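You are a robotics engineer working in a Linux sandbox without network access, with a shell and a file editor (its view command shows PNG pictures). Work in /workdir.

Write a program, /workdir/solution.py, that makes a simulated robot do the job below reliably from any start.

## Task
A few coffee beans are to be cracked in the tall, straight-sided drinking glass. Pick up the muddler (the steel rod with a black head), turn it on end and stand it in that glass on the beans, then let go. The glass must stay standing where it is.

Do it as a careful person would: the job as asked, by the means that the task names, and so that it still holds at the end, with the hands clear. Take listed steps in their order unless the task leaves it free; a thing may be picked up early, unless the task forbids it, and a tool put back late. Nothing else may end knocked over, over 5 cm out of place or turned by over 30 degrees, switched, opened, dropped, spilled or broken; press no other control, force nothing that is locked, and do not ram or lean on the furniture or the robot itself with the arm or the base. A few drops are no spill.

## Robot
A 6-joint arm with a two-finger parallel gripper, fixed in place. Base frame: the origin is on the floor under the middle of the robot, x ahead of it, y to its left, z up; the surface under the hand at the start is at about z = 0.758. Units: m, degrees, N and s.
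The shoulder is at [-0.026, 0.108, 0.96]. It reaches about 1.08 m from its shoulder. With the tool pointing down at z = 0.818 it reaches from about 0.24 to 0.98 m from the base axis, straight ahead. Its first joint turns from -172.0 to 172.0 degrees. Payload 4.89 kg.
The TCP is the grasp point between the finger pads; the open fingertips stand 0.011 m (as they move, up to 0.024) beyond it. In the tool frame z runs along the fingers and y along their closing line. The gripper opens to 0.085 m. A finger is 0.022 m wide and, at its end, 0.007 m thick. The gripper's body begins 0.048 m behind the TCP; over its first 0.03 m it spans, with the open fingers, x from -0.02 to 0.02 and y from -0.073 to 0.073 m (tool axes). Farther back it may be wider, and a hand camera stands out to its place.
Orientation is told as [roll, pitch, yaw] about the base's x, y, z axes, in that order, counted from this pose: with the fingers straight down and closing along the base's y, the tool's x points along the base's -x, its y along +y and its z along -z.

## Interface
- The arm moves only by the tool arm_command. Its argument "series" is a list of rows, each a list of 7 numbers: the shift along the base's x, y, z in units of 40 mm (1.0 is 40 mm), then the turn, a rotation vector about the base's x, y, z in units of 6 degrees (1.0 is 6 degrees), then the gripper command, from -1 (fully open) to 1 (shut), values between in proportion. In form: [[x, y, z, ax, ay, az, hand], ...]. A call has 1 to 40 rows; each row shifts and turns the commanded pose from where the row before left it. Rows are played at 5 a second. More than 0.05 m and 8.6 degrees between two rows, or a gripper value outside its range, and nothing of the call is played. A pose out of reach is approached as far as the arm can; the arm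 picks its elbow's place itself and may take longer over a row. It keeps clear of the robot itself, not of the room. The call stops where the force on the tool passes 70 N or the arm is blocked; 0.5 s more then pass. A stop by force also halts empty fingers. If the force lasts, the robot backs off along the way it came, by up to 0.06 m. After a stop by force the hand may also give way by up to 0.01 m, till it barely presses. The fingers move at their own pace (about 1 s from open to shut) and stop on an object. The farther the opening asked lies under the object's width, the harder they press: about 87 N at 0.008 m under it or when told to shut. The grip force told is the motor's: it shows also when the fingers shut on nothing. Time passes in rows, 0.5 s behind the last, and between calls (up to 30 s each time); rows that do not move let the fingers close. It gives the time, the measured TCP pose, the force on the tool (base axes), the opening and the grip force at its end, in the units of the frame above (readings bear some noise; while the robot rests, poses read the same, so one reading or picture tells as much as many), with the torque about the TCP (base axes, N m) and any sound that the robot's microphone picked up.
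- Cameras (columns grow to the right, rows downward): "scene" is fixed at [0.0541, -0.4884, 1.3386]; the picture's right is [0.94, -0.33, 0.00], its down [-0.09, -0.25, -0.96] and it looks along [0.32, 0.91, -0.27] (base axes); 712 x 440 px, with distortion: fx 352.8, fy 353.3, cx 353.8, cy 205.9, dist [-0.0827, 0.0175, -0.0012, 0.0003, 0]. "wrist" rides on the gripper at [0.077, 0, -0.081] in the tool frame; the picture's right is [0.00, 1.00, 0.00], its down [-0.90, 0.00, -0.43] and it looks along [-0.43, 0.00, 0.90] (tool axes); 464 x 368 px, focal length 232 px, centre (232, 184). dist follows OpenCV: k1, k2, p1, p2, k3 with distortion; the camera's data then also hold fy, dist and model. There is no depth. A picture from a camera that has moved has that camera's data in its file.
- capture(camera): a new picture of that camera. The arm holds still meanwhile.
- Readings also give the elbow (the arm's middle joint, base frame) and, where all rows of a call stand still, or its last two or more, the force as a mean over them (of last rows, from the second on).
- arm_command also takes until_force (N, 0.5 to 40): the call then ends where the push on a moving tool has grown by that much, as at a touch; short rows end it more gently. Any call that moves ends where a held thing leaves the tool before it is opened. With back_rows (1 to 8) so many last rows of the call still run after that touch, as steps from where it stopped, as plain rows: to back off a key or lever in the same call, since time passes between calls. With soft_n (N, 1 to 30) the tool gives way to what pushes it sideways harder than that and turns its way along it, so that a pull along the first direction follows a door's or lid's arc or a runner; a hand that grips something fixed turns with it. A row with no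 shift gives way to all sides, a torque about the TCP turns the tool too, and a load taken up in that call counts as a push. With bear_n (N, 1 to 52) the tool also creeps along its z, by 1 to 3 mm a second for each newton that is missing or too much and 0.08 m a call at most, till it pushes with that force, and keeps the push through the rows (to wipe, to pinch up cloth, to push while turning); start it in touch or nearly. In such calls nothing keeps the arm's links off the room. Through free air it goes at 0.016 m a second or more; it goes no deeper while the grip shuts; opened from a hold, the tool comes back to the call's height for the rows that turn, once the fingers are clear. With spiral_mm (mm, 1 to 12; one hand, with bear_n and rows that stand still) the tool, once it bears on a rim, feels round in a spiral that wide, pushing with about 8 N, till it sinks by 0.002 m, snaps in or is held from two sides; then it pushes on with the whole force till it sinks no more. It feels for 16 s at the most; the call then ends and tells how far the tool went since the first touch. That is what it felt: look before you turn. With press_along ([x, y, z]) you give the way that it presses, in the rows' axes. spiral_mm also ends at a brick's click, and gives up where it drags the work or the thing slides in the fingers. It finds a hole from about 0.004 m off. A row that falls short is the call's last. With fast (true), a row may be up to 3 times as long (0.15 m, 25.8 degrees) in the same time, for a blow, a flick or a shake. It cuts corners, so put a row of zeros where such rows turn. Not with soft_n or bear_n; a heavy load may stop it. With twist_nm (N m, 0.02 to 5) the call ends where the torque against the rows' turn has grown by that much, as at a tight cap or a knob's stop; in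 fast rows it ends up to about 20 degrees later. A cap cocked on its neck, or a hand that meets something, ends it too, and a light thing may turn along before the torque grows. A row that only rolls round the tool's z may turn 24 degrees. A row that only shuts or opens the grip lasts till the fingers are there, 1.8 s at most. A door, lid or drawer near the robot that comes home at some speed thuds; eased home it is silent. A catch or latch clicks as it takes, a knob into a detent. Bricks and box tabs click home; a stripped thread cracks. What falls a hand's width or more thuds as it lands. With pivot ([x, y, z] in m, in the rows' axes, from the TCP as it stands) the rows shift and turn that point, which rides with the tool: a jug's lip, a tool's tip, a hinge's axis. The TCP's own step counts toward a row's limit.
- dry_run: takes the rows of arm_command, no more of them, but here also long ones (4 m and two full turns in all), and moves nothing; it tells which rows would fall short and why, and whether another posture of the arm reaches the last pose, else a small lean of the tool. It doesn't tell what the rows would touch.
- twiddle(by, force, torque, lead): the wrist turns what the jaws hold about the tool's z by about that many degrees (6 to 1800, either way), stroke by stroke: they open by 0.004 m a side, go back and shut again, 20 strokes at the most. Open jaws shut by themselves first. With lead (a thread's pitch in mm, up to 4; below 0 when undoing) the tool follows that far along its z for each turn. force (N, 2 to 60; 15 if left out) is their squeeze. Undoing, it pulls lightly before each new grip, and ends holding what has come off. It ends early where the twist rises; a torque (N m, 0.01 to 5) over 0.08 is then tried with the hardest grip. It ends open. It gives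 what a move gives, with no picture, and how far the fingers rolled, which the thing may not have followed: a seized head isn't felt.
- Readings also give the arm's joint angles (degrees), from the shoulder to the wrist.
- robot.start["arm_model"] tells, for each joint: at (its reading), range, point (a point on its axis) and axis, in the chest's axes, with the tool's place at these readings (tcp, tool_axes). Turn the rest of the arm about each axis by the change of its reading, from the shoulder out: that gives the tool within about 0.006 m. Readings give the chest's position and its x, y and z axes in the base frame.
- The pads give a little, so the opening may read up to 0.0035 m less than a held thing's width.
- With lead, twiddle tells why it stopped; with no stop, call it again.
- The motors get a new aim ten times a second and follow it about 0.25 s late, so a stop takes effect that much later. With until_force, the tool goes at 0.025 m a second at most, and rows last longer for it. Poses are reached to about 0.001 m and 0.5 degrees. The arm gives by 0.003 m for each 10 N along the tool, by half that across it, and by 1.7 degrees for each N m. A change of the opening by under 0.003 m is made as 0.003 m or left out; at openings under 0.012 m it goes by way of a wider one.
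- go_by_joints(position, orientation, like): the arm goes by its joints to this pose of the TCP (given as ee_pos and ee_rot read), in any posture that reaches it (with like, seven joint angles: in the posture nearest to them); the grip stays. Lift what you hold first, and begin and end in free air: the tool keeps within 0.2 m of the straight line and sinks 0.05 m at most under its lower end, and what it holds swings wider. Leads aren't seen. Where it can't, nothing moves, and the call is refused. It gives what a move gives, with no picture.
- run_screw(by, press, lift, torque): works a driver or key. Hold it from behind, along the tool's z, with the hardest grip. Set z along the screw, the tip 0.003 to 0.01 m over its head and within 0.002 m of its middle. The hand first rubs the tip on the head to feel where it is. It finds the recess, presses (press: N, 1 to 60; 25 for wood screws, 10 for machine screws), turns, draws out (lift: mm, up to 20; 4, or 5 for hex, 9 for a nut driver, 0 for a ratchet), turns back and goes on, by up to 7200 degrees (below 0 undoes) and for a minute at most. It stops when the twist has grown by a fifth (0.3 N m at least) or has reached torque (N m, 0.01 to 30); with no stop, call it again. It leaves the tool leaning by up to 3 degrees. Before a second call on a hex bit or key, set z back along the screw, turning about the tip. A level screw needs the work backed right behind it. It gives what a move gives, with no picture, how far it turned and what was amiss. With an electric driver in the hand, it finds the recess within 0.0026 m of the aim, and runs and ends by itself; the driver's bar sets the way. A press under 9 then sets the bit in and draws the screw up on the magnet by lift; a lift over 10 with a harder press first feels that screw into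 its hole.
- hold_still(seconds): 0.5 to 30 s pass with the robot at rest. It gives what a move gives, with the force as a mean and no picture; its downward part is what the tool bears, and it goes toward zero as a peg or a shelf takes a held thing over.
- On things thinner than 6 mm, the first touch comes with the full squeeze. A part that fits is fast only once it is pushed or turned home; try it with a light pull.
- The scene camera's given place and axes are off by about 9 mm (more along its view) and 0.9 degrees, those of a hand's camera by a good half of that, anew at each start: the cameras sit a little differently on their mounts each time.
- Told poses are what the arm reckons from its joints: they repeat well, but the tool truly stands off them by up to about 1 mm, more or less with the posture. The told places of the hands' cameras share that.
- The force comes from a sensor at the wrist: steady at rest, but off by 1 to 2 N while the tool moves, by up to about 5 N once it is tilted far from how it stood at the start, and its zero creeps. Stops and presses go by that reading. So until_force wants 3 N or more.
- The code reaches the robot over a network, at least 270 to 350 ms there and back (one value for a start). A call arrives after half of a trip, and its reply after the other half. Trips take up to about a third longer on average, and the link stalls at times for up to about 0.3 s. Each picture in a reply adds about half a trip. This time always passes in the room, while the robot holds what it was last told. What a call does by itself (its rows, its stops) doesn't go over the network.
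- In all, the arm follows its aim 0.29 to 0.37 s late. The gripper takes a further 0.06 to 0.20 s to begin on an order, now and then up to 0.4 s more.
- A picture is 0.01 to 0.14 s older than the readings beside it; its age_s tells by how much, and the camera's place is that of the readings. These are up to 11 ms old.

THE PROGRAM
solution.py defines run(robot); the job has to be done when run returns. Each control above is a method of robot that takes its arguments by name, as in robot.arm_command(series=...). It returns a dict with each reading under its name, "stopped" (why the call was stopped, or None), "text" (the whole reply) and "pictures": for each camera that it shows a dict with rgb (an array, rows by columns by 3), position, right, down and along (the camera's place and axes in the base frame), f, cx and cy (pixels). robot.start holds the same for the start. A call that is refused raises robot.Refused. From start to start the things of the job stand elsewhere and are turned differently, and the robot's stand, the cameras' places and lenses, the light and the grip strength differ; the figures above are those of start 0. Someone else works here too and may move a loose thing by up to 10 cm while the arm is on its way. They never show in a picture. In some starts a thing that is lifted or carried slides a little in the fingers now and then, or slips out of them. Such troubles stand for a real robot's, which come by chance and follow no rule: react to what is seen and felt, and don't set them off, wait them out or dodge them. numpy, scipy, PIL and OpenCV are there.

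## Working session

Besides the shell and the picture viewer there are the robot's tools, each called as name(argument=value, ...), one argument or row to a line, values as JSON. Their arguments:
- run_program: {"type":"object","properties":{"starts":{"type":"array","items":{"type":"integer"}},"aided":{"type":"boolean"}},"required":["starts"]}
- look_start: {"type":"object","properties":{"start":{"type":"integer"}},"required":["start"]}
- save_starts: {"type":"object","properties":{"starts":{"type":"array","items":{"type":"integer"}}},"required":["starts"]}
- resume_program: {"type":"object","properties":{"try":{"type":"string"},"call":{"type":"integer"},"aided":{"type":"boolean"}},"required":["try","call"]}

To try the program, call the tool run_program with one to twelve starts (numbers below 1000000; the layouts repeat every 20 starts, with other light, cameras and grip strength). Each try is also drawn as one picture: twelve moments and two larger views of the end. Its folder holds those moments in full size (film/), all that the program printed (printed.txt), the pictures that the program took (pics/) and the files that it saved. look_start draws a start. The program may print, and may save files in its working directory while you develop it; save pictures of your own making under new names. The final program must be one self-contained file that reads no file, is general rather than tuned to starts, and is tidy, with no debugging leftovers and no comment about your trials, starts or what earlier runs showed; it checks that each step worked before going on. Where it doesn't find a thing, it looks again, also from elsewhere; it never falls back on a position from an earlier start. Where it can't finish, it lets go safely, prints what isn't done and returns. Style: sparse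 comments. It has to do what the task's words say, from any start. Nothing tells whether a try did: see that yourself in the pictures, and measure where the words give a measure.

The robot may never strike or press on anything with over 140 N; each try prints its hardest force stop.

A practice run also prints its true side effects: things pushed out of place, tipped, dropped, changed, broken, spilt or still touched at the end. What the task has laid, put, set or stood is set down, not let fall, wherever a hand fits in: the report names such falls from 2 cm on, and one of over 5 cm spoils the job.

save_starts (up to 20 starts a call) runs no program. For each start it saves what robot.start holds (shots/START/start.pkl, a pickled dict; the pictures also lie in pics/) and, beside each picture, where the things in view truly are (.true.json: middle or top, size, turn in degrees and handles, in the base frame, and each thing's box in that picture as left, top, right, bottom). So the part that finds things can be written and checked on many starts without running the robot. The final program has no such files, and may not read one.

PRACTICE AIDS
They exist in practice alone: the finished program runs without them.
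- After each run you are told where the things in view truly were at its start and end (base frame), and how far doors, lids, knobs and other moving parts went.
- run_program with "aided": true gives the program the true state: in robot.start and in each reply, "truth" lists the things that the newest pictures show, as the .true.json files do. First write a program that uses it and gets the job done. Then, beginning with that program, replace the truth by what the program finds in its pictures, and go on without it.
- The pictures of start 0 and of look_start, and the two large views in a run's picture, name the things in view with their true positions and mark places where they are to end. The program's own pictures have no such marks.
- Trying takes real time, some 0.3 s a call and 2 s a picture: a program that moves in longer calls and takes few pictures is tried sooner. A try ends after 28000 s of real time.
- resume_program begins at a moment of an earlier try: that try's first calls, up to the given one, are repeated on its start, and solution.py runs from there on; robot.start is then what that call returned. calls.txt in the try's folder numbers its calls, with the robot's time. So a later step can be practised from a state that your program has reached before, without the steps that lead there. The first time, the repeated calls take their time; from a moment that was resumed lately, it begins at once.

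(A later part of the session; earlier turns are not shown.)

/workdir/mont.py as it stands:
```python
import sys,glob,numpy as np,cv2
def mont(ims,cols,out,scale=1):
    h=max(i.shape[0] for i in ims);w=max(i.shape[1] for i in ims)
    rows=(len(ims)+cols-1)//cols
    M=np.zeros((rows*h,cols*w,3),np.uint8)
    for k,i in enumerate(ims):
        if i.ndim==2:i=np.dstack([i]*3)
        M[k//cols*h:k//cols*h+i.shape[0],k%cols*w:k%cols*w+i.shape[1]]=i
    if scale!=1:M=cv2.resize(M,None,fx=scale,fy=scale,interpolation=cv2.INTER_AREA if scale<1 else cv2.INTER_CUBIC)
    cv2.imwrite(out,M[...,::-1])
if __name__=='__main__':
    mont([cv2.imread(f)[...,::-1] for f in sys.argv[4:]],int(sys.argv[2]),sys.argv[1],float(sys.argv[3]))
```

run_program(
  starts=[1],
  aided=true,
)

```text
start 1: the program ran to its end; ended at 92 s after 61 calls; force stops 0; side effects: none; picture: runs/003_start1/film.png
truly, at the start (base frame, m): steel muddler middle [0.786, 0.399, 0.768], turned -74.0 degrees; serving glass top [0.579, 0.226, 0.769], turned -127.0 degrees; tall glass middle [0.579, 0.226, 0.83], turned -127.0 degrees
truly, at the end (base frame, m): steel muddler middle [0.569, 0.221, 0.875], turned -122.0 degrees; serving glass top [0.579, 0.226, 0.769], turned -127.0 degrees; tall glass middle [0.579, 0.226, 0.83], turned -127.0 degrees; clear plastic cup middle [0.825, 0.318, 0.804], turned -31.0 degrees; filter lid middle [0.944, 0.295, 0.977], turned -51.0 degrees; cloth bag middle [0.614, 0.566, 0.786]; coffee drip filter middle [0.944, 0.295, 0.92], turned -51.0 degrees; round wooden board middle [0.662, 0.538, 0.768], turned -51.0 degrees; drawstring middle [0.514, 0.573, 0.763]
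truly, parts that move: tare button slides from 0 (shut) to 1 (open) mm: -0 at the start, -0 to -0 on the way, -0 at the end; power button slides from 0 (shut) to 1 (open) mm: -0 at the start, -0 to -0 on the way, -0 at the end
```

```bash
cd /workdir; grep -E '^(move|cap|force|moment)' runs/003_start1/trace.txt | tail -n +10 | cut -c1-230 | sed 's/ None {}//'; python3 - <<'EOF'
import pickle
from mont import mont
L=pickle.load(open('runs/003_start1/log.pkl','rb'))
ims=[r['pictures']['wrist']['rgb'] for t,r,s in L if t in('mud_low','grip1','held1','laid','slant','grip2','upright','glassL','glassR','over','down','end')]
mont(ims,4,'v/a.png')
EOF
```

```text
move [0.7331 0.3838 0.878 ] 14.0 [0.7332, 0.3841, 0.8781] [-0.2, -7.9, 16.0] [0.2, 0.6, 0.6] [-0.09, 0.04, -0.02] 0.0415 0.1
cap mud_low [0.786, 0.399, 0.768] -74.0 90 [0.579, 0.226, 0.769]
move [0.7331 0.3838 0.79  ] 16.1 [0.7331, 0.3841, 0.7898] [0.2, -8.2, 16.0] [-0.1, 0.2, -0.1] [-0.01, 0.0, 0.0] 0.0415 0.0
move [0.7331 0.3838 0.765 ] 18.8 [0.7327, 0.3841, 0.7786] [0.1, -8.2, 16.0] [0.1, 0.5, 1.2] [-0.1, 0.03, -0.02] 0.0415 0.3 stopped in row 9: the force on the tool changed by as much as was asked; the commanded pose now lies on the
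move [0.7327 0.3841 0.7826] 19.9 [0.7329, 0.3844, 0.7828] [-0.2, -7.8, 16.0] [0.4, 0.6, 0.1] [-0.08, 0.08, -0.03] 0.0415 0.0
force: [0.0, 0.6, 0.2]
moment: [-0.08, 0.02, -0.03]
move [0.7329 0.3844 0.7826] 23.7 [0.7329, 0.3844, 0.7828] [-0.2, -7.8, 16.0] [0.3, 0.8, 0.6] [-0.14, 0.16, -0.04] 0.0232 93.5 None {'mean force': [0.05, 0.65, 0.38]}
cap grip1 [0.786, 0.399, 0.768] -74.0 90 [0.579, 0.226, 0.769]
move [0.7327 0.3841 0.8126] 25.9 [0.7328, 0.3842, 0.8123] [0.1, -8.0, 16.0] [-0.3, 0.7, -1.8] [-0.13, 0.03, -0.05] 0.0232 94.0
force: [-0.2, 0.7, -1.9]
moment: [-0.12, 0.02, -0.05]
move [0.7327 0.3841 0.9626] 29.5 [0.7324, 0.384, 0.9622] [0.1, -7.9, 16.0] [-0.2, 0.6, -1.4] [-0.1, 0.06, -0.04] 0.0232 93.5
cap held1 [0.785, 0.399, 0.947] -75.0 90 [0.579, 0.226, 0.769]
move [0.2385 0.2549 0.9626] 33.6 [0.2379, 0.2545, 0.9617] [-0.2, -7.8, 54.9] [0.1, 0.6, -0.9] [-0.11, 0.09, 0.0] 0.0232 93.9
move [0.2385 0.2549 0.7946] 35.6 [0.2397, 0.2551, 0.7961] [0.0, -8.4, 55.4] [0.5, 0.5, -0.8] [-0.14, 0.13, 0.0] 0.0232 93.3
move [0.2385 0.2549 0.7706] 38.1 [0.2391, 0.2555, 0.7829] [0.0, -8.2, 54.8] [-0.2, 0.4, 2.4] [-0.18, 0.12, -0.01] 0.0232 93.8 stopped in row 8: the force on the tool changed by as much as was asked; the commanded pose now lies on 
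move [0.2391 0.2555 0.7839] 39.3 [0.2389, 0.2552, 0.784] [0.0, -8.0, 55.3] [0.3, 0.6, -1.0] [-0.14, 0.11, 0.0] 0.0232 94.3
move [0.2389 0.2552 0.784 ] 40.6 [0.2389, 0.2553, 0.7841] [0.0, -8.0, 55.3] [0.5, 0.5, 0.2] [-0.05, 0.09, 0.0] 0.0304 0.1 None {'mean force': [0.5, 0.5, 0.04]}
move [0.2389 0.2553 0.7841] 42.4 [0.2389, 0.2552, 0.7841] [0.0, -8.0, 55.3] [0.5, 0.5, 0.2] [-0.06, 0.1, 0.01] 0.0609 0.3 None {'mean force': [0.47, 0.49, 0.3]}
move [0.2671 0.2959 0.9026] 44.2 [0.2667, 0.2963, 0.9029] [0.1, -7.9, 54.8] [-0.1, 0.2, -0.1] [-0.01, -0.02, -0.01] 0.0853 0.0
cap laid [0.27, 0.3, 0.768] -35.0 90 [0.579, 0.226, 0.769]
move [0.3245 0.3778 0.87  ] 47.5 [0.3242, 0.3783, 0.8695] [-0.4, 55.1, 54.6] [-1.1, -3.4, -0.8] [0.14, 0.02, -0.19] 0.0505 0.1
cap slant [0.27, 0.3, 0.768] -35.0 90 [0.579, 0.226, 0.769]
move [0.313  0.3614 0.79  ] 49.6 [0.3139, 0.3616, 0.7897] [0.7, 55.0, 55.4] [-0.7, -3.3, -0.7] [0.16, 0.04, -0.19] 0.0505 0.0
move [0.313  0.3614 0.765 ] 52.3 [0.3126, 0.3613, 0.7762] [-0.1, 54.9, 54.7] [-1.2, -3.6, 0.1] [0.2, 0.03, -0.16] 0.0505 0.0 stopped in row 9: the force on the tool changed by as much as was asked; the commanded pose now lies on t
move [0.3126 0.3613 0.7792] 53.5 [0.3124, 0.3615, 0.7792] [-0.2, 54.8, 55.2] [-0.7, -3.5, -1.0] [0.13, 0.09, -0.21] 0.0505 0.0
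move [0.3124 0.3615 0.7792] 55.7 [0.3125, 0.3615, 0.7792] [-0.2, 54.8, 55.2] [-0.6, -3.5, -0.9] [0.14, 0.05, -0.21] 0.0241 93.5 None {'mean force': [-0.68, -3.27, -0.88]}
cap grip2 [0.27, 0.3, 0.768] -35.0 90 [0.579, 0.226, 0.769]
cap grip2s [0.27, 0.3, 0.768] -35.0 90 [0.579, 0.226, 0.769]
move [0.3126 0.3613 0.8192] 58.7 [0.3129, 0.3613, 0.8193] [-0.3, 55.1, 54.6] [-0.9, -3.1, -2.3] [0.19, 0.01, -0.21] 0.0241 94.2
cap held2 [0.27, 0.301, 0.808] -34.0 90 [0.579, 0.226, 0.769]
move [0.27  0.3   1.028] 62.9 [0.2697, 0.3001, 1.0285] [-0.2, -34.9, 55.6] [0.5, 1.0, -0.8] [-0.15, 0.15, -0.01] 0.0235 93.8
cap upright [0.277, 0.311, 0.954] -106.0 2 [0.579, 0.226, 0.769]
move [0.27  0.3   1.148] 65.2 [0.27, 0.3007, 1.1475] [-0.1, -35.0, 54.9] [0.8, 1.2, -1.2] [-0.17, 0.15, -0.02] 0.0235 93.1
cap up2 [0.278, 0.312, 1.074] -107.0 2 [0.579, 0.226, 0.769]
move [0.465  0.2526 1.1135] 67.9 [0.466, 0.2522, 1.1132] [0.5, -35.0, 23.1] [0.3, 1.8, -1.2] [-0.23, 0.07, -0.14] 0.0235 93.9
cap glassL [0.478, 0.258, 1.04] -138.0 2 [0.579, 0.226, 0.769]
move [0.5209 0.1243 1.1135] 70.2 [0.5201, 0.1236, 1.1144] [-0.2, -34.9, 23.6] [0.5, 2.0, -0.7] [-0.27, 0.16, -0.14] 0.0235 93.5
cap glassR [0.531, 0.129, 1.04] -135.0 1 [0.579, 0.226, 0.769]
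move [0.5663 0.2204 1.1035] 72.4 [0.5662, 0.2218, 1.1031] [-0.1, -35.0, 23.8] [0.0, 1.5, -1.2] [-0.19, 0.04, -0.13] 0.0235 93.7
cap over [0.578, 0.227, 1.029] -134.0 1 [0.579, 0.226, 0.769]
cap overs [0.578, 0.226, 1.029] -134.0 1 [0.579, 0.226, 0.769]
move [0.5663 0.2204 1.0535] 76.4 [0.5663, 0.22, 1.0535] [-0.1, -35.1, 23.4] [0.0, 2.1, -1.0] [-0.27, 0.05, -0.16] 0.0235 93.4
cap in [0.578, 0.225, 0.98] -135.0 1 [0.579, 0.226, 0.769]
move [0.5663 0.2204 0.9785] 80.9 [0.5669, 0.2206, 0.9791] [-0.1, -35.1, 23.4] [-0.1, 1.3, -0.7] [-0.19, 0.09, -0.08] 0.0235 93.8
move [0.5663 0.2204 0.9335] 85.1 [0.5666, 0.2201, 0.9511] [0.4, -34.9, 23.7] [0.1, 1.4, 1.8] [-0.19, -0.06, -0.13] 0.0235 93.5 stopped in row 17: the force on the tool changed by as much as was asked; the commanded pose now lies o
cap down [0.578, 0.226, 0.878] -134.0 1 [0.579, 0.226, 0.769]
move [0.5666 0.2201 0.9511] 87.0 [0.5666, 0.2202, 0.9504] [0.4, -34.9, 23.6] [0.0, 1.6, 0.3] [-0.21, 0.05, -0.14] 0.0299 0.1 None {'mean force': [-0.07, 1.66, 0.6]}
move [0.5666 0.2202 0.9504] 89.0 [0.5666, 0.2202, 0.9505] [0.4, -34.9, 23.6] [-0.2, 1.6, 0.2] [-0.19, 0.02, -0.13] 0.0853 0.0 None {'mean force': [-0.13, 1.62, 0.31]}
cap open [0.568, 0.221, 0.875] -122.0 11 [0.579, 0.226, 0.769]
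move [0.5245 0.2019 1.016 ] 90.9 [0.524, 0.2018, 1.0169] [-0.5, -35.0, 23.7] [-0.1, 1.8, -0.2] [-0.21, -0.01, -0.11] 0.0853 0.0
cap end [0.569, 0.221, 0.875] -122.0 11 [0.579, 0.226, 0.769]
cap ends [0.569, 0.221, 0.875] -122.0 11 [0.579, 0.226, 0.769]
```

View /workdir/v/a.png

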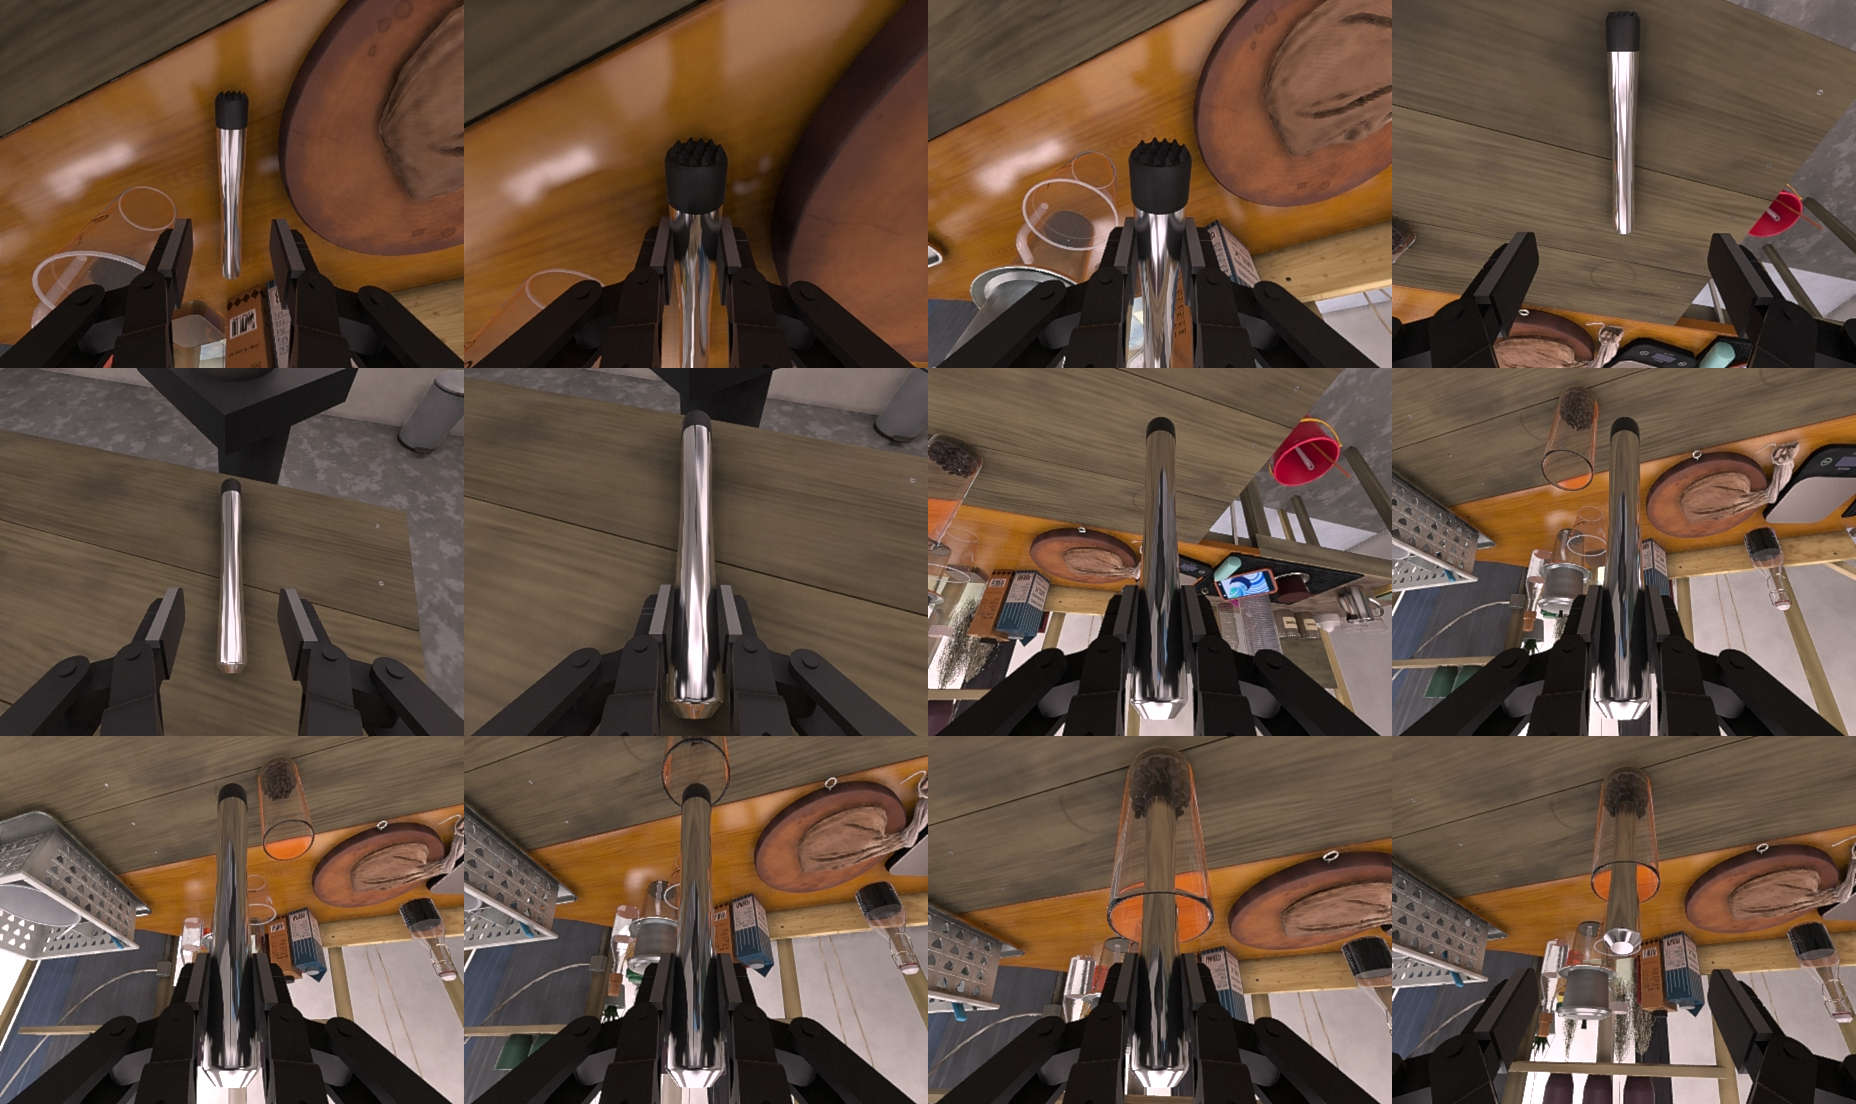

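View /workdir/runs/003_start1/film.png

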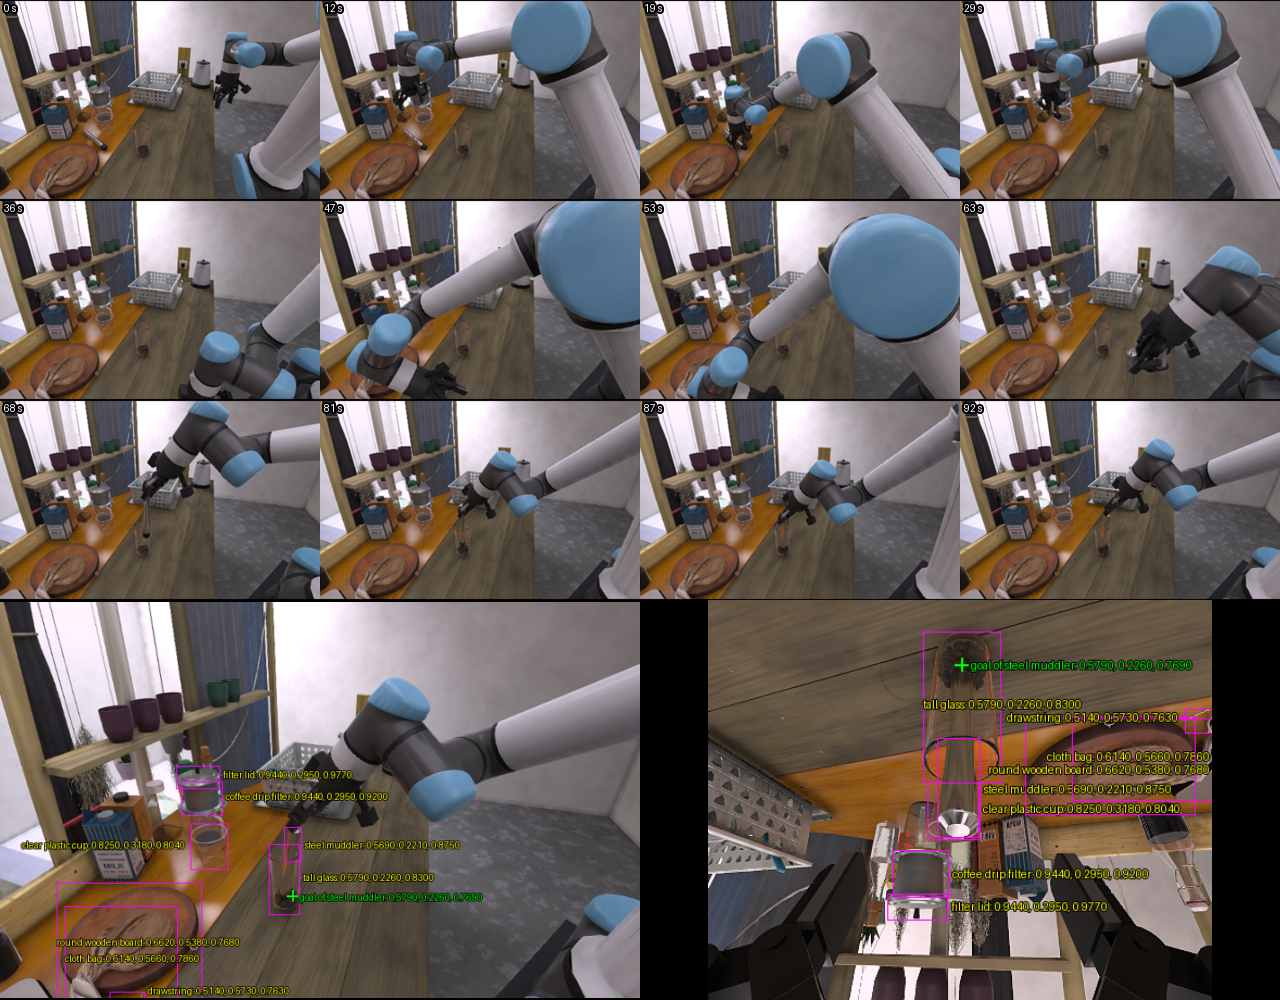

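run_program(
  starts=[0,2,3,4,5,6,7,8,9,10,11,12],
  aided=true,
)

```text
start 0: the program ran to its end; ended at 94 s after 61 calls; force stops 0; side effects: none; picture: runs/004_start0/film.png
truly, at the start (base frame, m): steel muddler middle [0.783, 0.42, 0.771], turned -74.0 degrees; serving glass top [0.747, -0.039, 0.772], turned -160.0 degrees; cloth bag middle [0.613, 0.589, 0.789]; tare button middle [0.48, 0.697, 0.775], slid to -0.0 (shut 0.0, open 0.001)
truly, at the end (base frame, m): steel muddler middle [0.736, -0.038, 0.878], turned -172.0 degrees; serving glass top [0.747, -0.039, 0.772], turned -160.0 degrees; tall glass middle [0.747, -0.039, 0.833], turned -160.0 degrees; grey plastic tub middle [0.962, -0.114, 0.819], turned -51.0 degrees; blue-handled spoon middle [1.029, 0.004, 0.846], turned 129.0 degrees; long steel spoon middle [1.036, -0.037, 0.826], turned -51.0 degrees; dish rack middle [1.034, -0.139, 0.831], turned -51.0 degrees; filter lid middle [0.94, 0.315, 0.98], turned -51.0 degrees; coffee drip filter middle [0.94, 0.315, 0.924], turned -51.0 degrees
truly, parts that move: tare button slides from 0 (shut) to 1 (open) mm: -0 at the start, -0 to -0 on the way, -0 at the end

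start 2: the program ran to its end; ended at 101 s after 61 calls; force stops 0; side effects: none; picture: runs/004_start2/film.png
truly, at the start (base frame, m): steel muddler middle [0.767, 0.52, 0.782], turned -66.0 degrees; serving glass top [0.747, 0.147, 0.783], turned 148.0 degrees; drawstring middle [0.473, 0.655, 0.777]; cloth bag middle [0.573, 0.662, 0.8]; tare button middle [0.426, 0.75, 0.786], slid to -0.0 (shut 0.0, open 0.001); round wooden board middle [0.624, 0.64, 0.782], turned -43.0 degrees
truly, at the end (base frame, m): steel muddler middle [0.758, 0.151, 0.889], turned -161.0 degrees; serving glass top [0.746, 0.147, 0.783], turned 148.0 degrees; tall glass middle [0.746, 0.147, 0.844], turned 148.0 degrees; filter lid middle [0.937, 0.44, 0.991], turned -43.0 degrees; clear plastic cup middle [0.816, 0.446, 0.818], turned -23.0 degrees; coffee drip filter middle [0.937, 0.44, 0.934], turned -43.0 degrees; grey plastic tub middle [1.022, 0.019, 0.83], turned -43.0 degrees; blue-handled spoon middle [1.071, 0.146, 0.857], turned 137.0 degrees; filter plate middle [0.937, 0.44, 0.891], turned -43.0 degrees; long steel spoon middle [1.084, 0.105, 0.837], turned -43.0 degrees; measuring jug middle [0.92, 0.431, 0.828], turned -153.0 degrees
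truly, parts that move: tare button slides from 0 (shut) to 1 (open) mm: -0 at the start, -0 to -0 on the way, -0 at the end

start 3: the program ran to its end; ended at 98 s after 61 calls; force stops 0; side effects: none; picture: runs/004_start3/film.png
truly, at the start (base frame, m): steel muddler middle [0.792, 0.5, 0.768], turned -71.0 degrees; serving glass top [0.492, 0.33, 0.769], turned 124.0 degrees; tall glass middle [0.492, 0.33, 0.83], turned 124.0 degrees; drawstring middle [0.512, 0.661, 0.763]
truly, at the end (base frame, m): steel muddler middle [0.479, 0.326, 0.878], turned -131.0 degrees; serving glass top [0.492, 0.33, 0.769], turned 124.0 degrees; tall glass middle [0.492, 0.33, 0.83], turned 124.0 degrees
truly, parts that move: wire clasp turns from 0 (shut) to 100 (open) degrees: -0 at the start, -0 to -0 on the way, -0 at the end; swing stopper turns from 0 (shut) to 110 (open) degrees: 0 at the start, 0 to 0 on the way, 0 at the end

start 4: the program ran to its end; ended at 99 s after 61 calls; force stops 0; side effects: none; picture: runs/004_start4/film.png
truly, at the start (base frame, m): steel muddler middle [0.762, 0.475, 0.767], turned -68.0 degrees; serving glass top [0.482, 0.324, 0.769], turned -100.0 degrees; milk frother middle [0.324, 0.815, 0.777], turned -22.0 degrees; tare button middle [0.429, 0.715, 0.771], slid to -0.0 (shut 0.0, open 0.001); drawstring middle [0.472, 0.618, 0.762]; tall glass middle [0.482, 0.324, 0.83], turned -100.0 degrees; power button middle [0.382, 0.799, 0.771], slid to -0.0 (shut 0.0, open 0.001)
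truly, at the end (base frame, m): steel muddler middle [0.47, 0.322, 0.874], turned -119.0 degrees; tall glass middle [0.482, 0.323, 0.83], turned -100.0 degrees; drawstring middle [0.472, 0.618, 0.762]; cloth bag middle [0.573, 0.623, 0.785]; clear plastic cup middle [0.809, 0.399, 0.804], turned -25.0 degrees; round wooden board middle [0.623, 0.599, 0.767], turned -45.0 degrees
truly, parts that move: tare button slides from 0 (shut) to 1 (open) mm: -0 at the start, -0 to -0 on the way, -0 at the end; power button slides from 0 (shut) to 1 (open) mm: -0 at the start, -0 to -0 on the way, -0 at the end; wire clasp turns from 0 (shut) to 100 (open) degrees: -0 at the start, -0 to -0 on the way, -0 at the end

start 5: the program ran to its end; ended at 93 s after 61 calls; force stops 0; side effects: none; picture: runs/004_start5/film.png
truly, at the start (base frame, m): steel muddler middle [0.721, 0.56, 0.766], turned -65.0 degrees; serving glass top [0.741, 0.287, 0.767], turned 128.0 degrees; tall glass middle [0.741, 0.287, 0.828], turned 128.0 degrees; clear plastic cup middle [0.772, 0.487, 0.803], turned -22.0 degrees; cloth bag middle [0.526, 0.7, 0.784]
truly, at the end (base frame, m): steel muddler middle [0.756, 0.286, 0.875], turned -155.0 degrees; serving glass top [0.742, 0.287, 0.767], turned 128.0 degrees; tall glass middle [0.742, 0.287, 0.828], turned 128.0 degrees; filter lid middle [0.893, 0.482, 0.975], turned -42.0 degrees; coffee drip filter middle [0.893, 0.482, 0.919], turned -42.0 degrees; clear plastic cup middle [0.772, 0.487, 0.803], turned -22.0 degrees; filter plate middle [0.893, 0.482, 0.875], turned -42.0 degrees; measuring jug middle [0.876, 0.473, 0.812], turned -152.0 degrees; blue-handled spoon middle [1.031, 0.19, 0.841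], turned 138.0 degrees; cork stopper middle [1.041, 0.441, 0.979], turned -42.0 degrees; long steel spoon middle [1.045, 0.15, 0.822], turned -42.0 degrees; grey plastic tub middle [0.984, 0.063, 0.814], turned -42.0 degrees; corked glass bottle middle [1.041, 0.441, 0.861], turned -42.0 degrees; green plastic spoon middle [1.048, 0.214, 0.83], turned 138.0 degrees
truly, parts that move: tare button slides from 0 (shut) to 1 (open) mm: -0 at the start, -0 to -0 on the way, -0 at the end

start 6: the program ran to its end; ended at 92 s after 61 calls; force stops 1, the hardest at 97 N; side effects: none; picture: runs/004_start6/film.png
truly, at the start (base frame, m): steel muddler middle [0.76, 0.432, 0.78], turned -69.0 degrees; serving glass top [0.859, 0.104, 0.782], turned 56.0 degrees; drawstring middle [0.476, 0.585, 0.775]; cloth bag middle [0.576, 0.586, 0.798]
truly, at the end (base frame, m): steel muddler middle [0.872, 0.111, 0.889], turned -151.0 degrees; serving glass top [0.86, 0.105, 0.782], turned 56.0 degrees; tall glass middle [0.86, 0.105, 0.843], turned 56.0 degrees; filter lid middle [0.926, 0.341, 0.989], turned -46.0 degrees; blue-handled spoon middle [1.04, 0.039, 0.855], turned 134.0 degrees; coffee drip filter middle [0.926, 0.341, 0.933], turned -46.0 degrees; filter plate middle [0.926, 0.341, 0.89], turned -46.0 degrees; long steel spoon middle [1.05, -0.002, 0.836], turned -46.0 degrees; cork stopper middle [1.069, 0.289, 0.994], turned -46.0 degrees; grey plastic tub middle [0.983, -0.084, 0.828], turned -46.0 degrees; clear plastic cup middle [0.805, 0.355, 0.817], turned -26.0 degrees; measuring jug middle [0.908, 0.333, 0.826], turned -156.0 degrees; green plastic spoon middle [1.058, 0.061, 0.845], turned 133.0 degrees; corked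 glass bottle middle [1.069, 0.289, 0.875], turned -46.0 degrees; dish rack middle [1.058, -0.103, 0.84], turned -46.0 degrees; honey cap middle [1.122, 0.351, 0.944], turned -86.0 degrees
truly, parts that move: tare button slides from 0 (shut) to 1 (open) mm: -0 at the start, -0 to -0 on the way, -0 at the end; power button slides from 0 (shut) to 1 (open) mm: -0 at the start, -0 to -0 on the way, -0 at the end

start 7: the program ran to its end; ended at 89 s after 61 calls; force stops 0; side effects: none; picture: runs/004_start7/film.png
truly, at the start (base frame, m): steel muddler middle [0.772, 0.398, 0.776], turned -73.0 degrees; serving glass top [0.704, 0.229, 0.777], turned -141.0 degrees; tall glass middle [0.704, 0.229, 0.838], turned -141.0 degrees
truly, at the end (base frame, m): steel muddler middle [0.694, 0.22, 0.885], turned -149.0 degrees; serving glass top [0.704, 0.229, 0.777], turned -141.0 degrees; tall glass middle [0.704, 0.229, 0.838], turned -141.0 degrees; clear plastic cup middle [0.812, 0.318, 0.813], turned -30.0 degrees; filter lid middle [0.931, 0.297, 0.985], turned -50.0 degrees; coffee drip filter middle [0.931, 0.297, 0.929], turned -50.0 degrees; filter plate middle [0.931, 0.297, 0.885], turned -50.0 degrees; measuring jug middle [0.913, 0.291, 0.822], turned -160.0 degrees; syrup cap middle [1.005, 0.407, 0.942], turned -44.0 degrees; round wooden board middle [0.646, 0.535, 0.776], turned -50.0 degrees; carton cap middle [0.891, 0.539, 0.942], turned -30.0 degrees; carton cap middle [0.948, 0.498, 0.958], turned -32.0 degrees; cloth bag middle [0.598, 0.563, 0.794]; cork stopper middle [1.072, 0.236, 0.989], turned -50.0 degrees; condensed milk carton middle [0.892, 0.541, 0.864], turned -30.0 degrees; plastic tumbler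 middle [1.006, 0.463, 1.131], turned -50.0 degrees
truly, parts that move: tare button slides from 0 (shut) to 1 (open) mm: -0 at the start, -0 to -0 on the way, -0 at the end; power button slides from 0 (shut) to 1 (open) mm: -0 at the start, -0 to -0 on the way, -0 at the end

start 8: the program ran to its end; ended at 91 s after 61 calls; force stops 0; side effects: none; picture: runs/004_start8/film.png
truly, at the start (base frame, m): steel muddler middle [0.729, 0.512, 0.77], turned -63.0 degrees; serving glass top [0.599, 0.303, 0.771], turned 56.0 degrees; drawstring middle [0.43, 0.631, 0.765]; cloth bag middle [0.529, 0.644, 0.788]; tare button middle [0.378, 0.724, 0.774], slid to -0.0 (shut 0.0, open 0.001); tall glass middle [0.599, 0.303, 0.832], turned 56.0 degrees; round wooden board middle [0.581, 0.625, 0.77], turned -40.0 degrees; power button middle [0.325, 0.804, 0.774], slid to -0.0 (shut 0.0, open 0.001); milk frother middle [0.266, 0.815, 0.78], turned -18.0 degrees
truly, at the end (base frame, m): steel muddler middle [0.586, 0.303, 0.879], turned -129.0 degrees; serving glass top [0.599, 0.303, 0.771], turned 56.0 degrees; tall glass middle [0.599, 0.303, 0.832], turned 56.0 degrees; clear plastic cup middle [0.783, 0.44, 0.807], turned -20.0 degrees; filter lid middle [0.904, 0.44, 0.979], turned -40.0 degrees; coffee drip filter middle [0.904, 0.44, 0.923], turned -40.0 degrees; filter plate middle [0.904, 0.44, 0.879], turned -40.0 degrees; cloth bag middle [0.529, 0.644, 0.788]; round wooden board middle [0.581, 0.625, 0.77], turned -40.0 degrees; measuring jug middle [0.887, 0.43, 0.816], turned -150.0 degrees
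truly, parts that move: tare button slides from 0 (shut) to 1 (open) mm: -0 at the start, -0 to -0 on the way, -0 at the end; power button slides from 0 (shut) to 1 (open) mm: -0 at the start, -0 to -0 on the way, -0 at the end; wire clasp turns from 0 (shut) to 100 (open) degrees: -0 at the start, -0 to -0 on the way, -0 at the end; swing stopper turns from 0 (shut) to 110 (open) degrees: 0 at the start, 0 to 0 on the way, 0 at the end

start 9: the program ran to its end; ended at 91 s after 61 calls; force stops 0; side effects: none; picture: runs/004_start9/film.png
truly, at the start (base frame, m): steel muddler middle [0.793, 0.493, 0.775], turned -66.0 degrees; serving glass top [0.843, 0.18, 0.776], turned -14.0 degrees
truly, at the end (base frame, m): steel muddler middle [0.855, 0.181, 0.882], turned -150.0 degrees; serving glass top [0.843, 0.18, 0.776], turned -14.0 degrees; tall glass middle [0.843, 0.18, 0.837], turned -14.0 degrees; filter lid middle [0.964, 0.412, 0.984], turned -43.0 degrees; coffee drip filter middle [0.964, 0.412, 0.928], turned -43.0 degrees; filter plate middle [0.964, 0.412, 0.884], turned -43.0 degrees; clear plastic cup middle [0.843, 0.419, 0.812], turned -23.0 degrees; blue-handled spoon middle [1.096, 0.118, 0.85], turned 137.0 degrees; measuring jug middle [0.947, 0.404, 0.821], turned -153.0 degrees; grey plastic tub middle [1.047, -0.009, 0.823], turned -43.0 degrees; long steel spoon middle [1.109, 0.078, 0.83], turned -43.0 degrees; cork stopper middle [1.111, 0.369, 0.988], turned -43.0 degrees; green plastic spoon middle [1.113, 0.141, 0.839], turned 137.0 degrees; corked glass bottle middle [1.111, 0.369, 0.87], turned -43.0 degrees; dish rack middle [1.123, -0.023, 0.835], turned -43.0 degrees
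truly, parts that move: power button slides from 0 (shut) to 1 (open) mm: -0 at the start, -0 to -0 on the way, -0 at the end

start 10: the program ran to its end; ended at 95 s after 61 calls; force stops 1, the hardest at 70 N; side effects: none; picture: runs/004_start10/film.png
truly, at the start (base frame, m): steel muddler middle [0.749, 0.556, 0.78], turned -66.0 degrees; serving glass top [0.788, 0.313, 0.781], turned -107.0 degrees; tall glass middle [0.788, 0.313, 0.842], turned -107.0 degrees; grey plastic tub middle [0.999, 0.052, 0.828], turned -43.0 degrees
truly, at the end (base frame, m): steel muddler middle [0.786, 0.324, 0.887], turned -140.0 degrees; serving glass top [0.788, 0.312, 0.781], turned -107.0 degrees; tall glass middle [0.788, 0.312, 0.842], turned -107.0 degrees; filter lid middle [0.919, 0.474, 0.989], turned -43.0 degrees; coffee drip filter middle [0.919, 0.474, 0.933], turned -43.0 degrees; clear plastic cup middle [0.798, 0.481, 0.817], turned -23.0 degrees; filter plate middle [0.919, 0.474, 0.889], turned -43.0 degrees; measuring jug middle [0.901, 0.465, 0.826], turned -153.0 degrees; cork stopper middle [1.065, 0.429, 0.993], turned -43.0 degrees; blue-handled spoon middle [1.049, 0.178, 0.855], turned 137.0 degrees; long steel spoon middle [1.062, 0.138, 0.835], turned -43.0 degrees; corked glass bottle middle [1.065, 0.429, 0.875], turned -43.0 degrees; grey plastic tub middle [0.999, 0.052, 0.828], turned -43.0 degrees; green plastic spoon middle [1.066, 0.202, 0.844], turned 136.0 degrees; carton cap middle [0.912, 0.675, 0.962], turned -25.0 degrees; square glass bottle middle [0.979, 0.592, 0.861], turned -37.0 degrees
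truly, parts that move: wire clasp turns from 0 (shut) to 100 (open) degrees: -0 at the start, -0 to -0 on the way, -0 at the end; tare button slides from 0 (shut) to 1 (open) mm: -0 at the start, -0 to -0 on the way, -0 at the end

start 11: the program ran to its end; ended at 89 s after 61 calls; force stops 0; side effects: none; picture: runs/004_start11/film.png
truly, at the start (base frame, m): steel muddler middle [0.776, 0.381, 0.765], turned -71.0 degrees; serving glass top [0.673, 0.072, 0.766], turned -169.0 degrees; tall glass middle [0.673, 0.072, 0.827], turned -169.0 degrees
truly, at the end (base frame, m): steel muddler middle [0.66, 0.069, 0.873], turned -153.0 degrees; serving glass top [0.672, 0.072, 0.766], turned -169.0 degrees; tall glass middle [0.672, 0.072, 0.827], turned -169.0 degrees; clear plastic cup middle [0.818, 0.303, 0.802], turned -28.0 degrees; filter lid middle [0.939, 0.285, 0.974], turned -48.0 degrees; coffee drip filter middle [0.939, 0.285, 0.918], turned -48.0 degrees; filter plate middle [0.939, 0.285, 0.874], turned -48.0 degrees; measuring jug middle [0.921, 0.278, 0.811], turned -158.0 degrees
truly, parts that move: tare button slides from 0 (shut) to 1 (open) mm: -0 at the start, -0 to -0 on the way, -0 at the end; power button slides from 0 (shut) to 1 (open) mm: -0 at the start, -0 to -0 on the way, -0 at the end

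start 12: the program ran to its end; ended at 92 s after 61 calls; force stops 0; side effects: none; picture: runs/004_start12/film.png
truly, at the start (base frame, m): steel muddler middle [0.735, 0.426, 0.777], turned -72.0 degrees; serving glass top [0.448, 0.298, 0.778], turned 58.0 degrees; tall glass middle [0.448, 0.298, 0.839], turned 58.0 degrees; cloth bag middle [0.559, 0.588, 0.795]; clear plastic cup middle [0.777, 0.346, 0.814], turned -29.0 degrees; round wooden board middle [0.607, 0.561, 0.777], turned -49.0 degrees; drawstring middle [0.459, 0.592, 0.772]; filter lid middle [0.896, 0.327, 0.986], turned -49.0 degrees; coffee drip filter middle [0.896, 0.327, 0.93], turned -49.0 degrees; carton cap middle [0.853, 0.568, 0.943], turned -29.0 degrees; filter plate middle [0.896, 0.327, 0.886], turned -49.0 degrees; measuring jug middle [0.878, 0.32, 0.823], turned -159.0 degrees; condensed milk carton middle [0.854, 0.57, 0.865], turned -29.0 degrees; carton cap middle [0.91, 0.528, 0.959], turned -31.0 degrees; milk carton middle [0.91, 0.528, 0.863], turned -31.0 degrees
truly, at the end (base frame, m): steel muddler middle [0.443, 0.288, 0.884], turned -123.0 degrees; serving glass top [0.448, 0.298, 0.778], turned 58.0 degrees; tall glass middle [0.448, 0.298, 0.839], turned 58.0 degrees; drawstring middle [0.459, 0.592, 0.772]; cloth bag middle [0.559, 0.588, 0.795]; clear plastic cup middle [0.777, 0.346, 0.814], turned -29.0 degrees
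truly, parts that move: tare button slides from 0 (shut) to 1 (open) mm: -0 at the start, -0 to -0 on the way, -0 at the end
```

```bash
cd /workdir; for s in 6 10; do grep -B2 -E 'passed|blocked|70 N|limit' runs/004_start$s/trace.txt | cut -c1-330; done; python3 - <<'EOF'
import pickle,glob,numpy as np
from scipy.spatial.transform import Rotation as Rot
R0=np.diag([-1.,1,-1])
for d in sorted(glob.glob('runs/004*')):
    L=pickle.load(open(d+'/log.pkl','rb')); o=[]
    for t,r,s in L:
        tr=r['truth']; tr=tr['things'] if isinstance(tr,dict) else tr
        T={x['name']:x for x in tr}
        if t=='start': z0=T['serving glass']['top'][2]-0.014
        if t in('held1','grip2','over') and 'steel muddler' in T:
            R=Rot.from_euler('xyz',s['ee_rot'],degrees=True).as_matrix()@R0
            o.append(f"{t} {np.round(1000*R.T@(np.array(T['steel muddler']['centre'])-s['ee_pos'])).astype(int)} {T['steel muddler']['tilt']} w{s['gripper_width']}")
        if t in('grip1','grip2','down'): o.append(f"z{1000*(s['ee_pos'][2]-z0):.0f}")
    print(d[-7:],*o, s['finger_force'])
EOF
```

```text
move [0.2385 0.2549 0.9754] 32.6 [0.2389, 0.2553, 0.9748] [0.0, -8.1, 55.0] [0.5, 0.3, -0.8] [-0.1, 0.13, 0.01] 0.0231 96.7 None {}
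move [0.2385 0.2549 0.8074] 34.5 [0.2385, 0.2547, 0.8079] [0.0, -8.0, 55.0] [-0.1, 0.1, -0.6] [-0.07, 0.04, 0.0] 0.0231 97.4 None {}
move [0.2385 0.2549 0.7834] 37.1 [0.2378, 0.2544, 0.7956] [0.0, -8.0, 55.0] [-0.6, 0.3, -0.8] [-0.1, -0.01, -0.02] 0.0231 96.7 stopped in row 10: the force on the tool passed its limit at 97 N (the readings are from after the stop); the commanded pose is now the measured one {'stops so far': '1, the hardest at 97 N', 'stopped in
move [0.2385 0.2549 0.9747] 34.5 [0.239, 0.2545, 0.9748] [-0.2, -7.9, 55.0] [0.3, 0.1, -1.6] [-0.1, 0.07, 0.02] 0.0231 93.8 None {}
move [0.2385 0.2549 0.8067] 36.5 [0.2381, 0.2551, 0.8069] [-0.2, -8.0, 55.0] [0.0, 0.1, -1.7] [-0.09, 0.03, 0.02] 0.0231 93.8 None {}
move [0.2385 0.2549 0.7827] 39.1 [0.2383, 0.2548, 0.7951] [0.3, -8.2, 55.0] [0.2, -0.5, -1.6] [-0.03, 0.05, 0.03] 0.0231 93.5 stopped in row 9: the force on the tool passed its limit at 70 N (the readings are from after the stop); the commanded pose is now the measured one {'stops so far': '1, the hardest at 70 N', 'stopped in r
move [0.2383 0.2548 0.7961] 40.2 [0.2387, 0.2551, 0.7956] [-0.1, -8.0, 55.0] [0.2, 0.1, -2.3] [-0.1, 0.02, 0.03] 0.0231 94.0 None {'stops so far': '1, the hardest at 70 N'}
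move [0.2387 0.2551 0.7956] 42.3 [0.2386, 0.2553, 0.7956] [-0.2, -8.0, 55.0] [0.2, -0.2, -0.7] [0.0, -0.01, 0.03] 0.0303 0.1 None {'mean force': [0.03, -0.26, -0.82], 'stops so far': '1, the hardest at 70 N'}
move [0.2386 0.2553 0.7956] 43.8 [0.2387, 0.2553, 0.7956] [-0.2, -8.0, 55.0] [0.1, 0.0, -0.6] [-0.03, -0.02, 0.03] 0.0603 0.1 None {'mean force': [0.0, -0.23, -0.54], 'stops so far': '1, the hardest at 70 N'}
move [0.2671 0.2959 0.9147] 45.6 [0.2666, 0.2955, 0.9144] [0.2, -8.3, 55.0] [-0.6, -0.2, -0.9] [0.0, -0.1, 0.0] 0.0852 0.1 None {'stops so far': '1, the hardest at 70 N'}
cap laid [0.27, 0.299, 0.779] -36.0 90 [0.788, 0.313, 0.781]
move [0.3258 0.3759 0.882 ] 49.1 [0.3264, 0.376, 0.8826] [0.2, 54.9, 54.0] [0.0, 0.1, 2.3] [0.26, -0.09, 0.02] 0.0504 0.1 None {'stops so far': '1, the hardest at 70 N'}
cap slant [0.27, 0.299, 0.779] -36.0 90 [0.788, 0.313, 0.781]
move [0.3141 0.3597 0.802 ] 51.2 [0.3132, 0.3593, 0.8016] [-0.6, 55.3, 53.8] [0.9, 0.4, 2.0] [0.2, 0.03, -0.02] 0.0504 0.0 None {'stops so far': '1, the hardest at 70 N'}
move [0.3141 0.3597 0.777 ] 54.0 [0.3145, 0.3601, 0.7881] [0.2, 55.0, 54.4] [0.2, 0.0, 2.4] [0.2, -0.02, -0.02] 0.0504 0.0 stopped in row 9: the force on the tool changed by as much as was asked; the commanded pose now lies on the row's line, as far along as the tool got {'stops so far': '1, the hardest at 70 N', 'stopped in row
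move [0.3145 0.3601 0.7911] 55.1 [0.3146, 0.3598, 0.7915] [0.2, 54.9, 53.9] [0.7, 0.5, 1.9] [0.15, 0.03, -0.01] 0.0504 0.0 None {'stops so far': '1, the hardest at 70 N'}
move [0.3146 0.3598 0.7915] 57.3 [0.3147, 0.3598, 0.7915] [0.2, 55.0, 53.9] [1.0, 0.6, 2.0] [0.12, 0.05, 0.02] 0.024 93.3 None {'mean force': [0.73, 0.51, 1.98], 'stops so far': '1, the hardest at 70 N'}
cap grip2 [0.27, 0.299, 0.779] -37.0 90 [0.788, 0.313, 0.781]
cap grip2s [0.27, 0.299, 0.779] -37.0 90 [0.788, 0.313, 0.781]
move [0.3145 0.3601 0.8311] 60.2 [0.3144, 0.3597, 0.831] [-0.2, 55.2, 53.6] [0.5, 0.8, -0.1] [0.16, 0.01, -0.02] 0.024 93.4 None {'stops so far': '1, the hardest at 70 N'}
cap held2 [0.27, 0.299, 0.819] -36.0 90 [0.788, 0.313, 0.781]
move [0.27  0.299 1.039] 64.3 [0.27, 0.299, 1.0388] [-0.5, -34.8, 54.1] [-0.4, 0.1, -2.8] [0.06, -0.2, -0.03] 0.024 93.3 None {'stops so far': '1, the hardest at 70 N'}
cap upright [0.278, 0.308, 0.963] -113.0 1 [0.788, 0.313, 0.781]
move [0.27  0.299 1.159] 66.6 [0.2698, 0.2988, 1.1595] [-0.1, -35.3, 54.4] [0.2, 0.6, -3.1] [0.02, -0.13, 0.0] 0.024 93.7 None {'stops so far': '1, the hardest at 70 N'}
cap up2 [0.278, 0.309, 1.084] -113.0 1 [0.788, 0.313, 0.781]
move [0.675  0.3413 1.1276] 70.5 [0.6753, 0.3419, 1.1266] [0.4, -35.0, 23.0] [-0.4, 0.3, -3.0] [0.03, -0.22, 0.01] 0.024 93.9 None {'stops so far': '1, the hardest at 70 N'}
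cap glassL [0.686, 0.346, 1.052] -144.0 0 [0.788, 0.313, 0.781]
move [0.7303 0.2126 1.1276] 72.8 [0.7294, 0.212, 1.1285] [-0.2, -35.0, 23.4] [-0.2, -0.2, -2.3] [0.04, -0.13, 0.05] 0.024 93.5 None {'stops so far': '1, the hardest at 70 N'}
cap glassR [0.741, 0.217, 1.053] -144.0 1 [0.788, 0.313, 0.781]
move [0.7761 0.3086 1.1176] 75.0 [0.7762, 0.3096, 1.1168] [0.3, -35.1, 23.0] [-0.1, -0.3, -2.2] [0.07, -0.13, 0.07] 0.024 93.1 None {'stops so far': '1, the hardest at 70 N'}
cap over [0.787, 0.314, 1.042] -144.0 0 [0.788, 0.313, 0.781]
cap overs [0.787, 0.314, 1.042] -144.0 0 [0.788, 0.313, 0.781]
move [0.7761 0.3086 1.0676] 79.0 [0.7764, 0.3082, 1.0678] [-0.3, -35.1, 23.3] [0.0, 0.1, -2.4] [0.04, -0.1, 0.05] 0.024 93.8 None {'stops so far': '1, the hardest at 70 N'}
cap in [0.788, 0.312, 0.993] -144.0 1 [0.788, 0.313, 0.781]
move [0.7761 0.3086 0.9926] 83.5 [0.7762, 0.3088, 0.9927] [0.3, -34.5, 23.0] [0.3, 0.1, -1.5] [-0.02, -0.03, 0.06] 0.024 93.9 None {'stops so far': '1, the hardest at 70 N'}
move [0.7761 0.3086 0.9476] 87.9 [0.7759, 0.3087, 0.9646] [0.3, -35.1, 23.0] [0.3, -0.4, 0.7] [0.04, -0.12, 0.06] 0.024 93.8 stopped in row 18: the force on the tool changed by as much as was asked; the commanded pose now lies on the row's line, as far along as the tool got {'stops so far': '1, the hardest at 70 N', 'stopped in 
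cap down [0.787, 0.313, 0.889] -144.0 0 [0.788, 0.313, 0.781]
move [0.7759 0.3087 0.9646] 90.0 [0.7757, 0.3088, 0.9637] [-0.3, -35.0, 23.4] [0.1, -0.2, -0.6] [0.04, -0.1, 0.06] 0.0303 0.1 None {'mean force': [0.14, -0.23, -0.29], 'stops so far': '1, the hardest at 70 N'}
move [0.7757 0.3088 0.9637] 92.0 [0.7757, 0.3088, 0.9637] [-0.3, -35.0, 23.4] [0.2, 0.0, -0.5] [0.0, -0.08, 0.04] 0.0852 0.3 None {'mean force': [0.21, -0.18, -0.65], 'stops so far': '1, the hardest at 70 N'}
cap open [0.786, 0.325, 0.888] -136.0 10 [0.788, 0.312, 0.781]
move [0.7335 0.2907 1.0292] 94.1 [0.734, 0.291, 1.03] [0.3, -35.2, 23.0] [0.4, 0.1, -0.9] [0.02, -0.06, 0.04] 0.0852 0.1 None {'stops so far': '1, the hardest at 70 N'}
_start0 z28 held1 [-53  -1  23] 90 w0.0232 grip2 [34  0 68] 90 w0.0241 z24 over [31 -1 69] 2 w0.0241 z196 0.1
start10 z28 held1 [-52  -1  23] 90 w0.0231 grip2 [33  0 69] 90 w0.024 z24 over [33 -1 68] 0 w0.024 z198 0.1
start11 z28 held1 [-52   1  22] 90 w0.0232 grip2 [34  0 68] 90 w0.024 z25 over [34  1 68] 0 w0.024 z199 0.0
start12 z28 held1 [-53   0  23] 90 w0.0232 grip2 [34  0 69] 90 w0.024 z25 over [38  0 77] 2 w0.024 z207 0.0
_start2 z28 held1 [-52   1  25] 92 w0.0231 grip2 [34  0 68] 90 w0.0239 z24 over [32 -1 66] 0 w0.0231 z192 0.2
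_start3 z28 held1 [-52   0  23] 90 w0.0232 grip2 [33 -1 69] 90 w0.024 z25 over [33 -1 69] 0 w0.024 z199 0.1
_start4 z28 held1 [-52   0  24] 90 w0.0232 grip2 [33 -1 68] 90 w0.0239 z24 over [31 -1 69] 2 w0.0237 z196 0.0
_start5 z28 held1 [-52   0  23] 90 w0.0231 grip2 [34  0 69] 90 w0.0241 z24 over [34  0 68] 0 w0.0241 z199 0.0
_start6 z27 held1 [-53   0  23] 90 w0.0231 grip2 [33 -1 68] 90 w0.0241 z24 over [34  0 68] 0 w0.0241 z197 0.0
_start7 z28 held1 [-53   0  23] 90 w0.0231 grip2 [34  1 68] 90 w0.0239 z25 over [33  1 68] 0 w0.0239 z198 0.0
_start8 z28 held1 [-54  -1  22] 90 w0.0232 grip2 [33  0 69] 90 w0.024 z25 over [33 -1 69] 0 w0.024 z199 0.1
_start9 z28 held1 [-53   0  22] 90 w0.0232 grip2 [34  0 68] 90 w0.0239 z24 over [34  0 68] 0 w0.0239 z198 0.0
```

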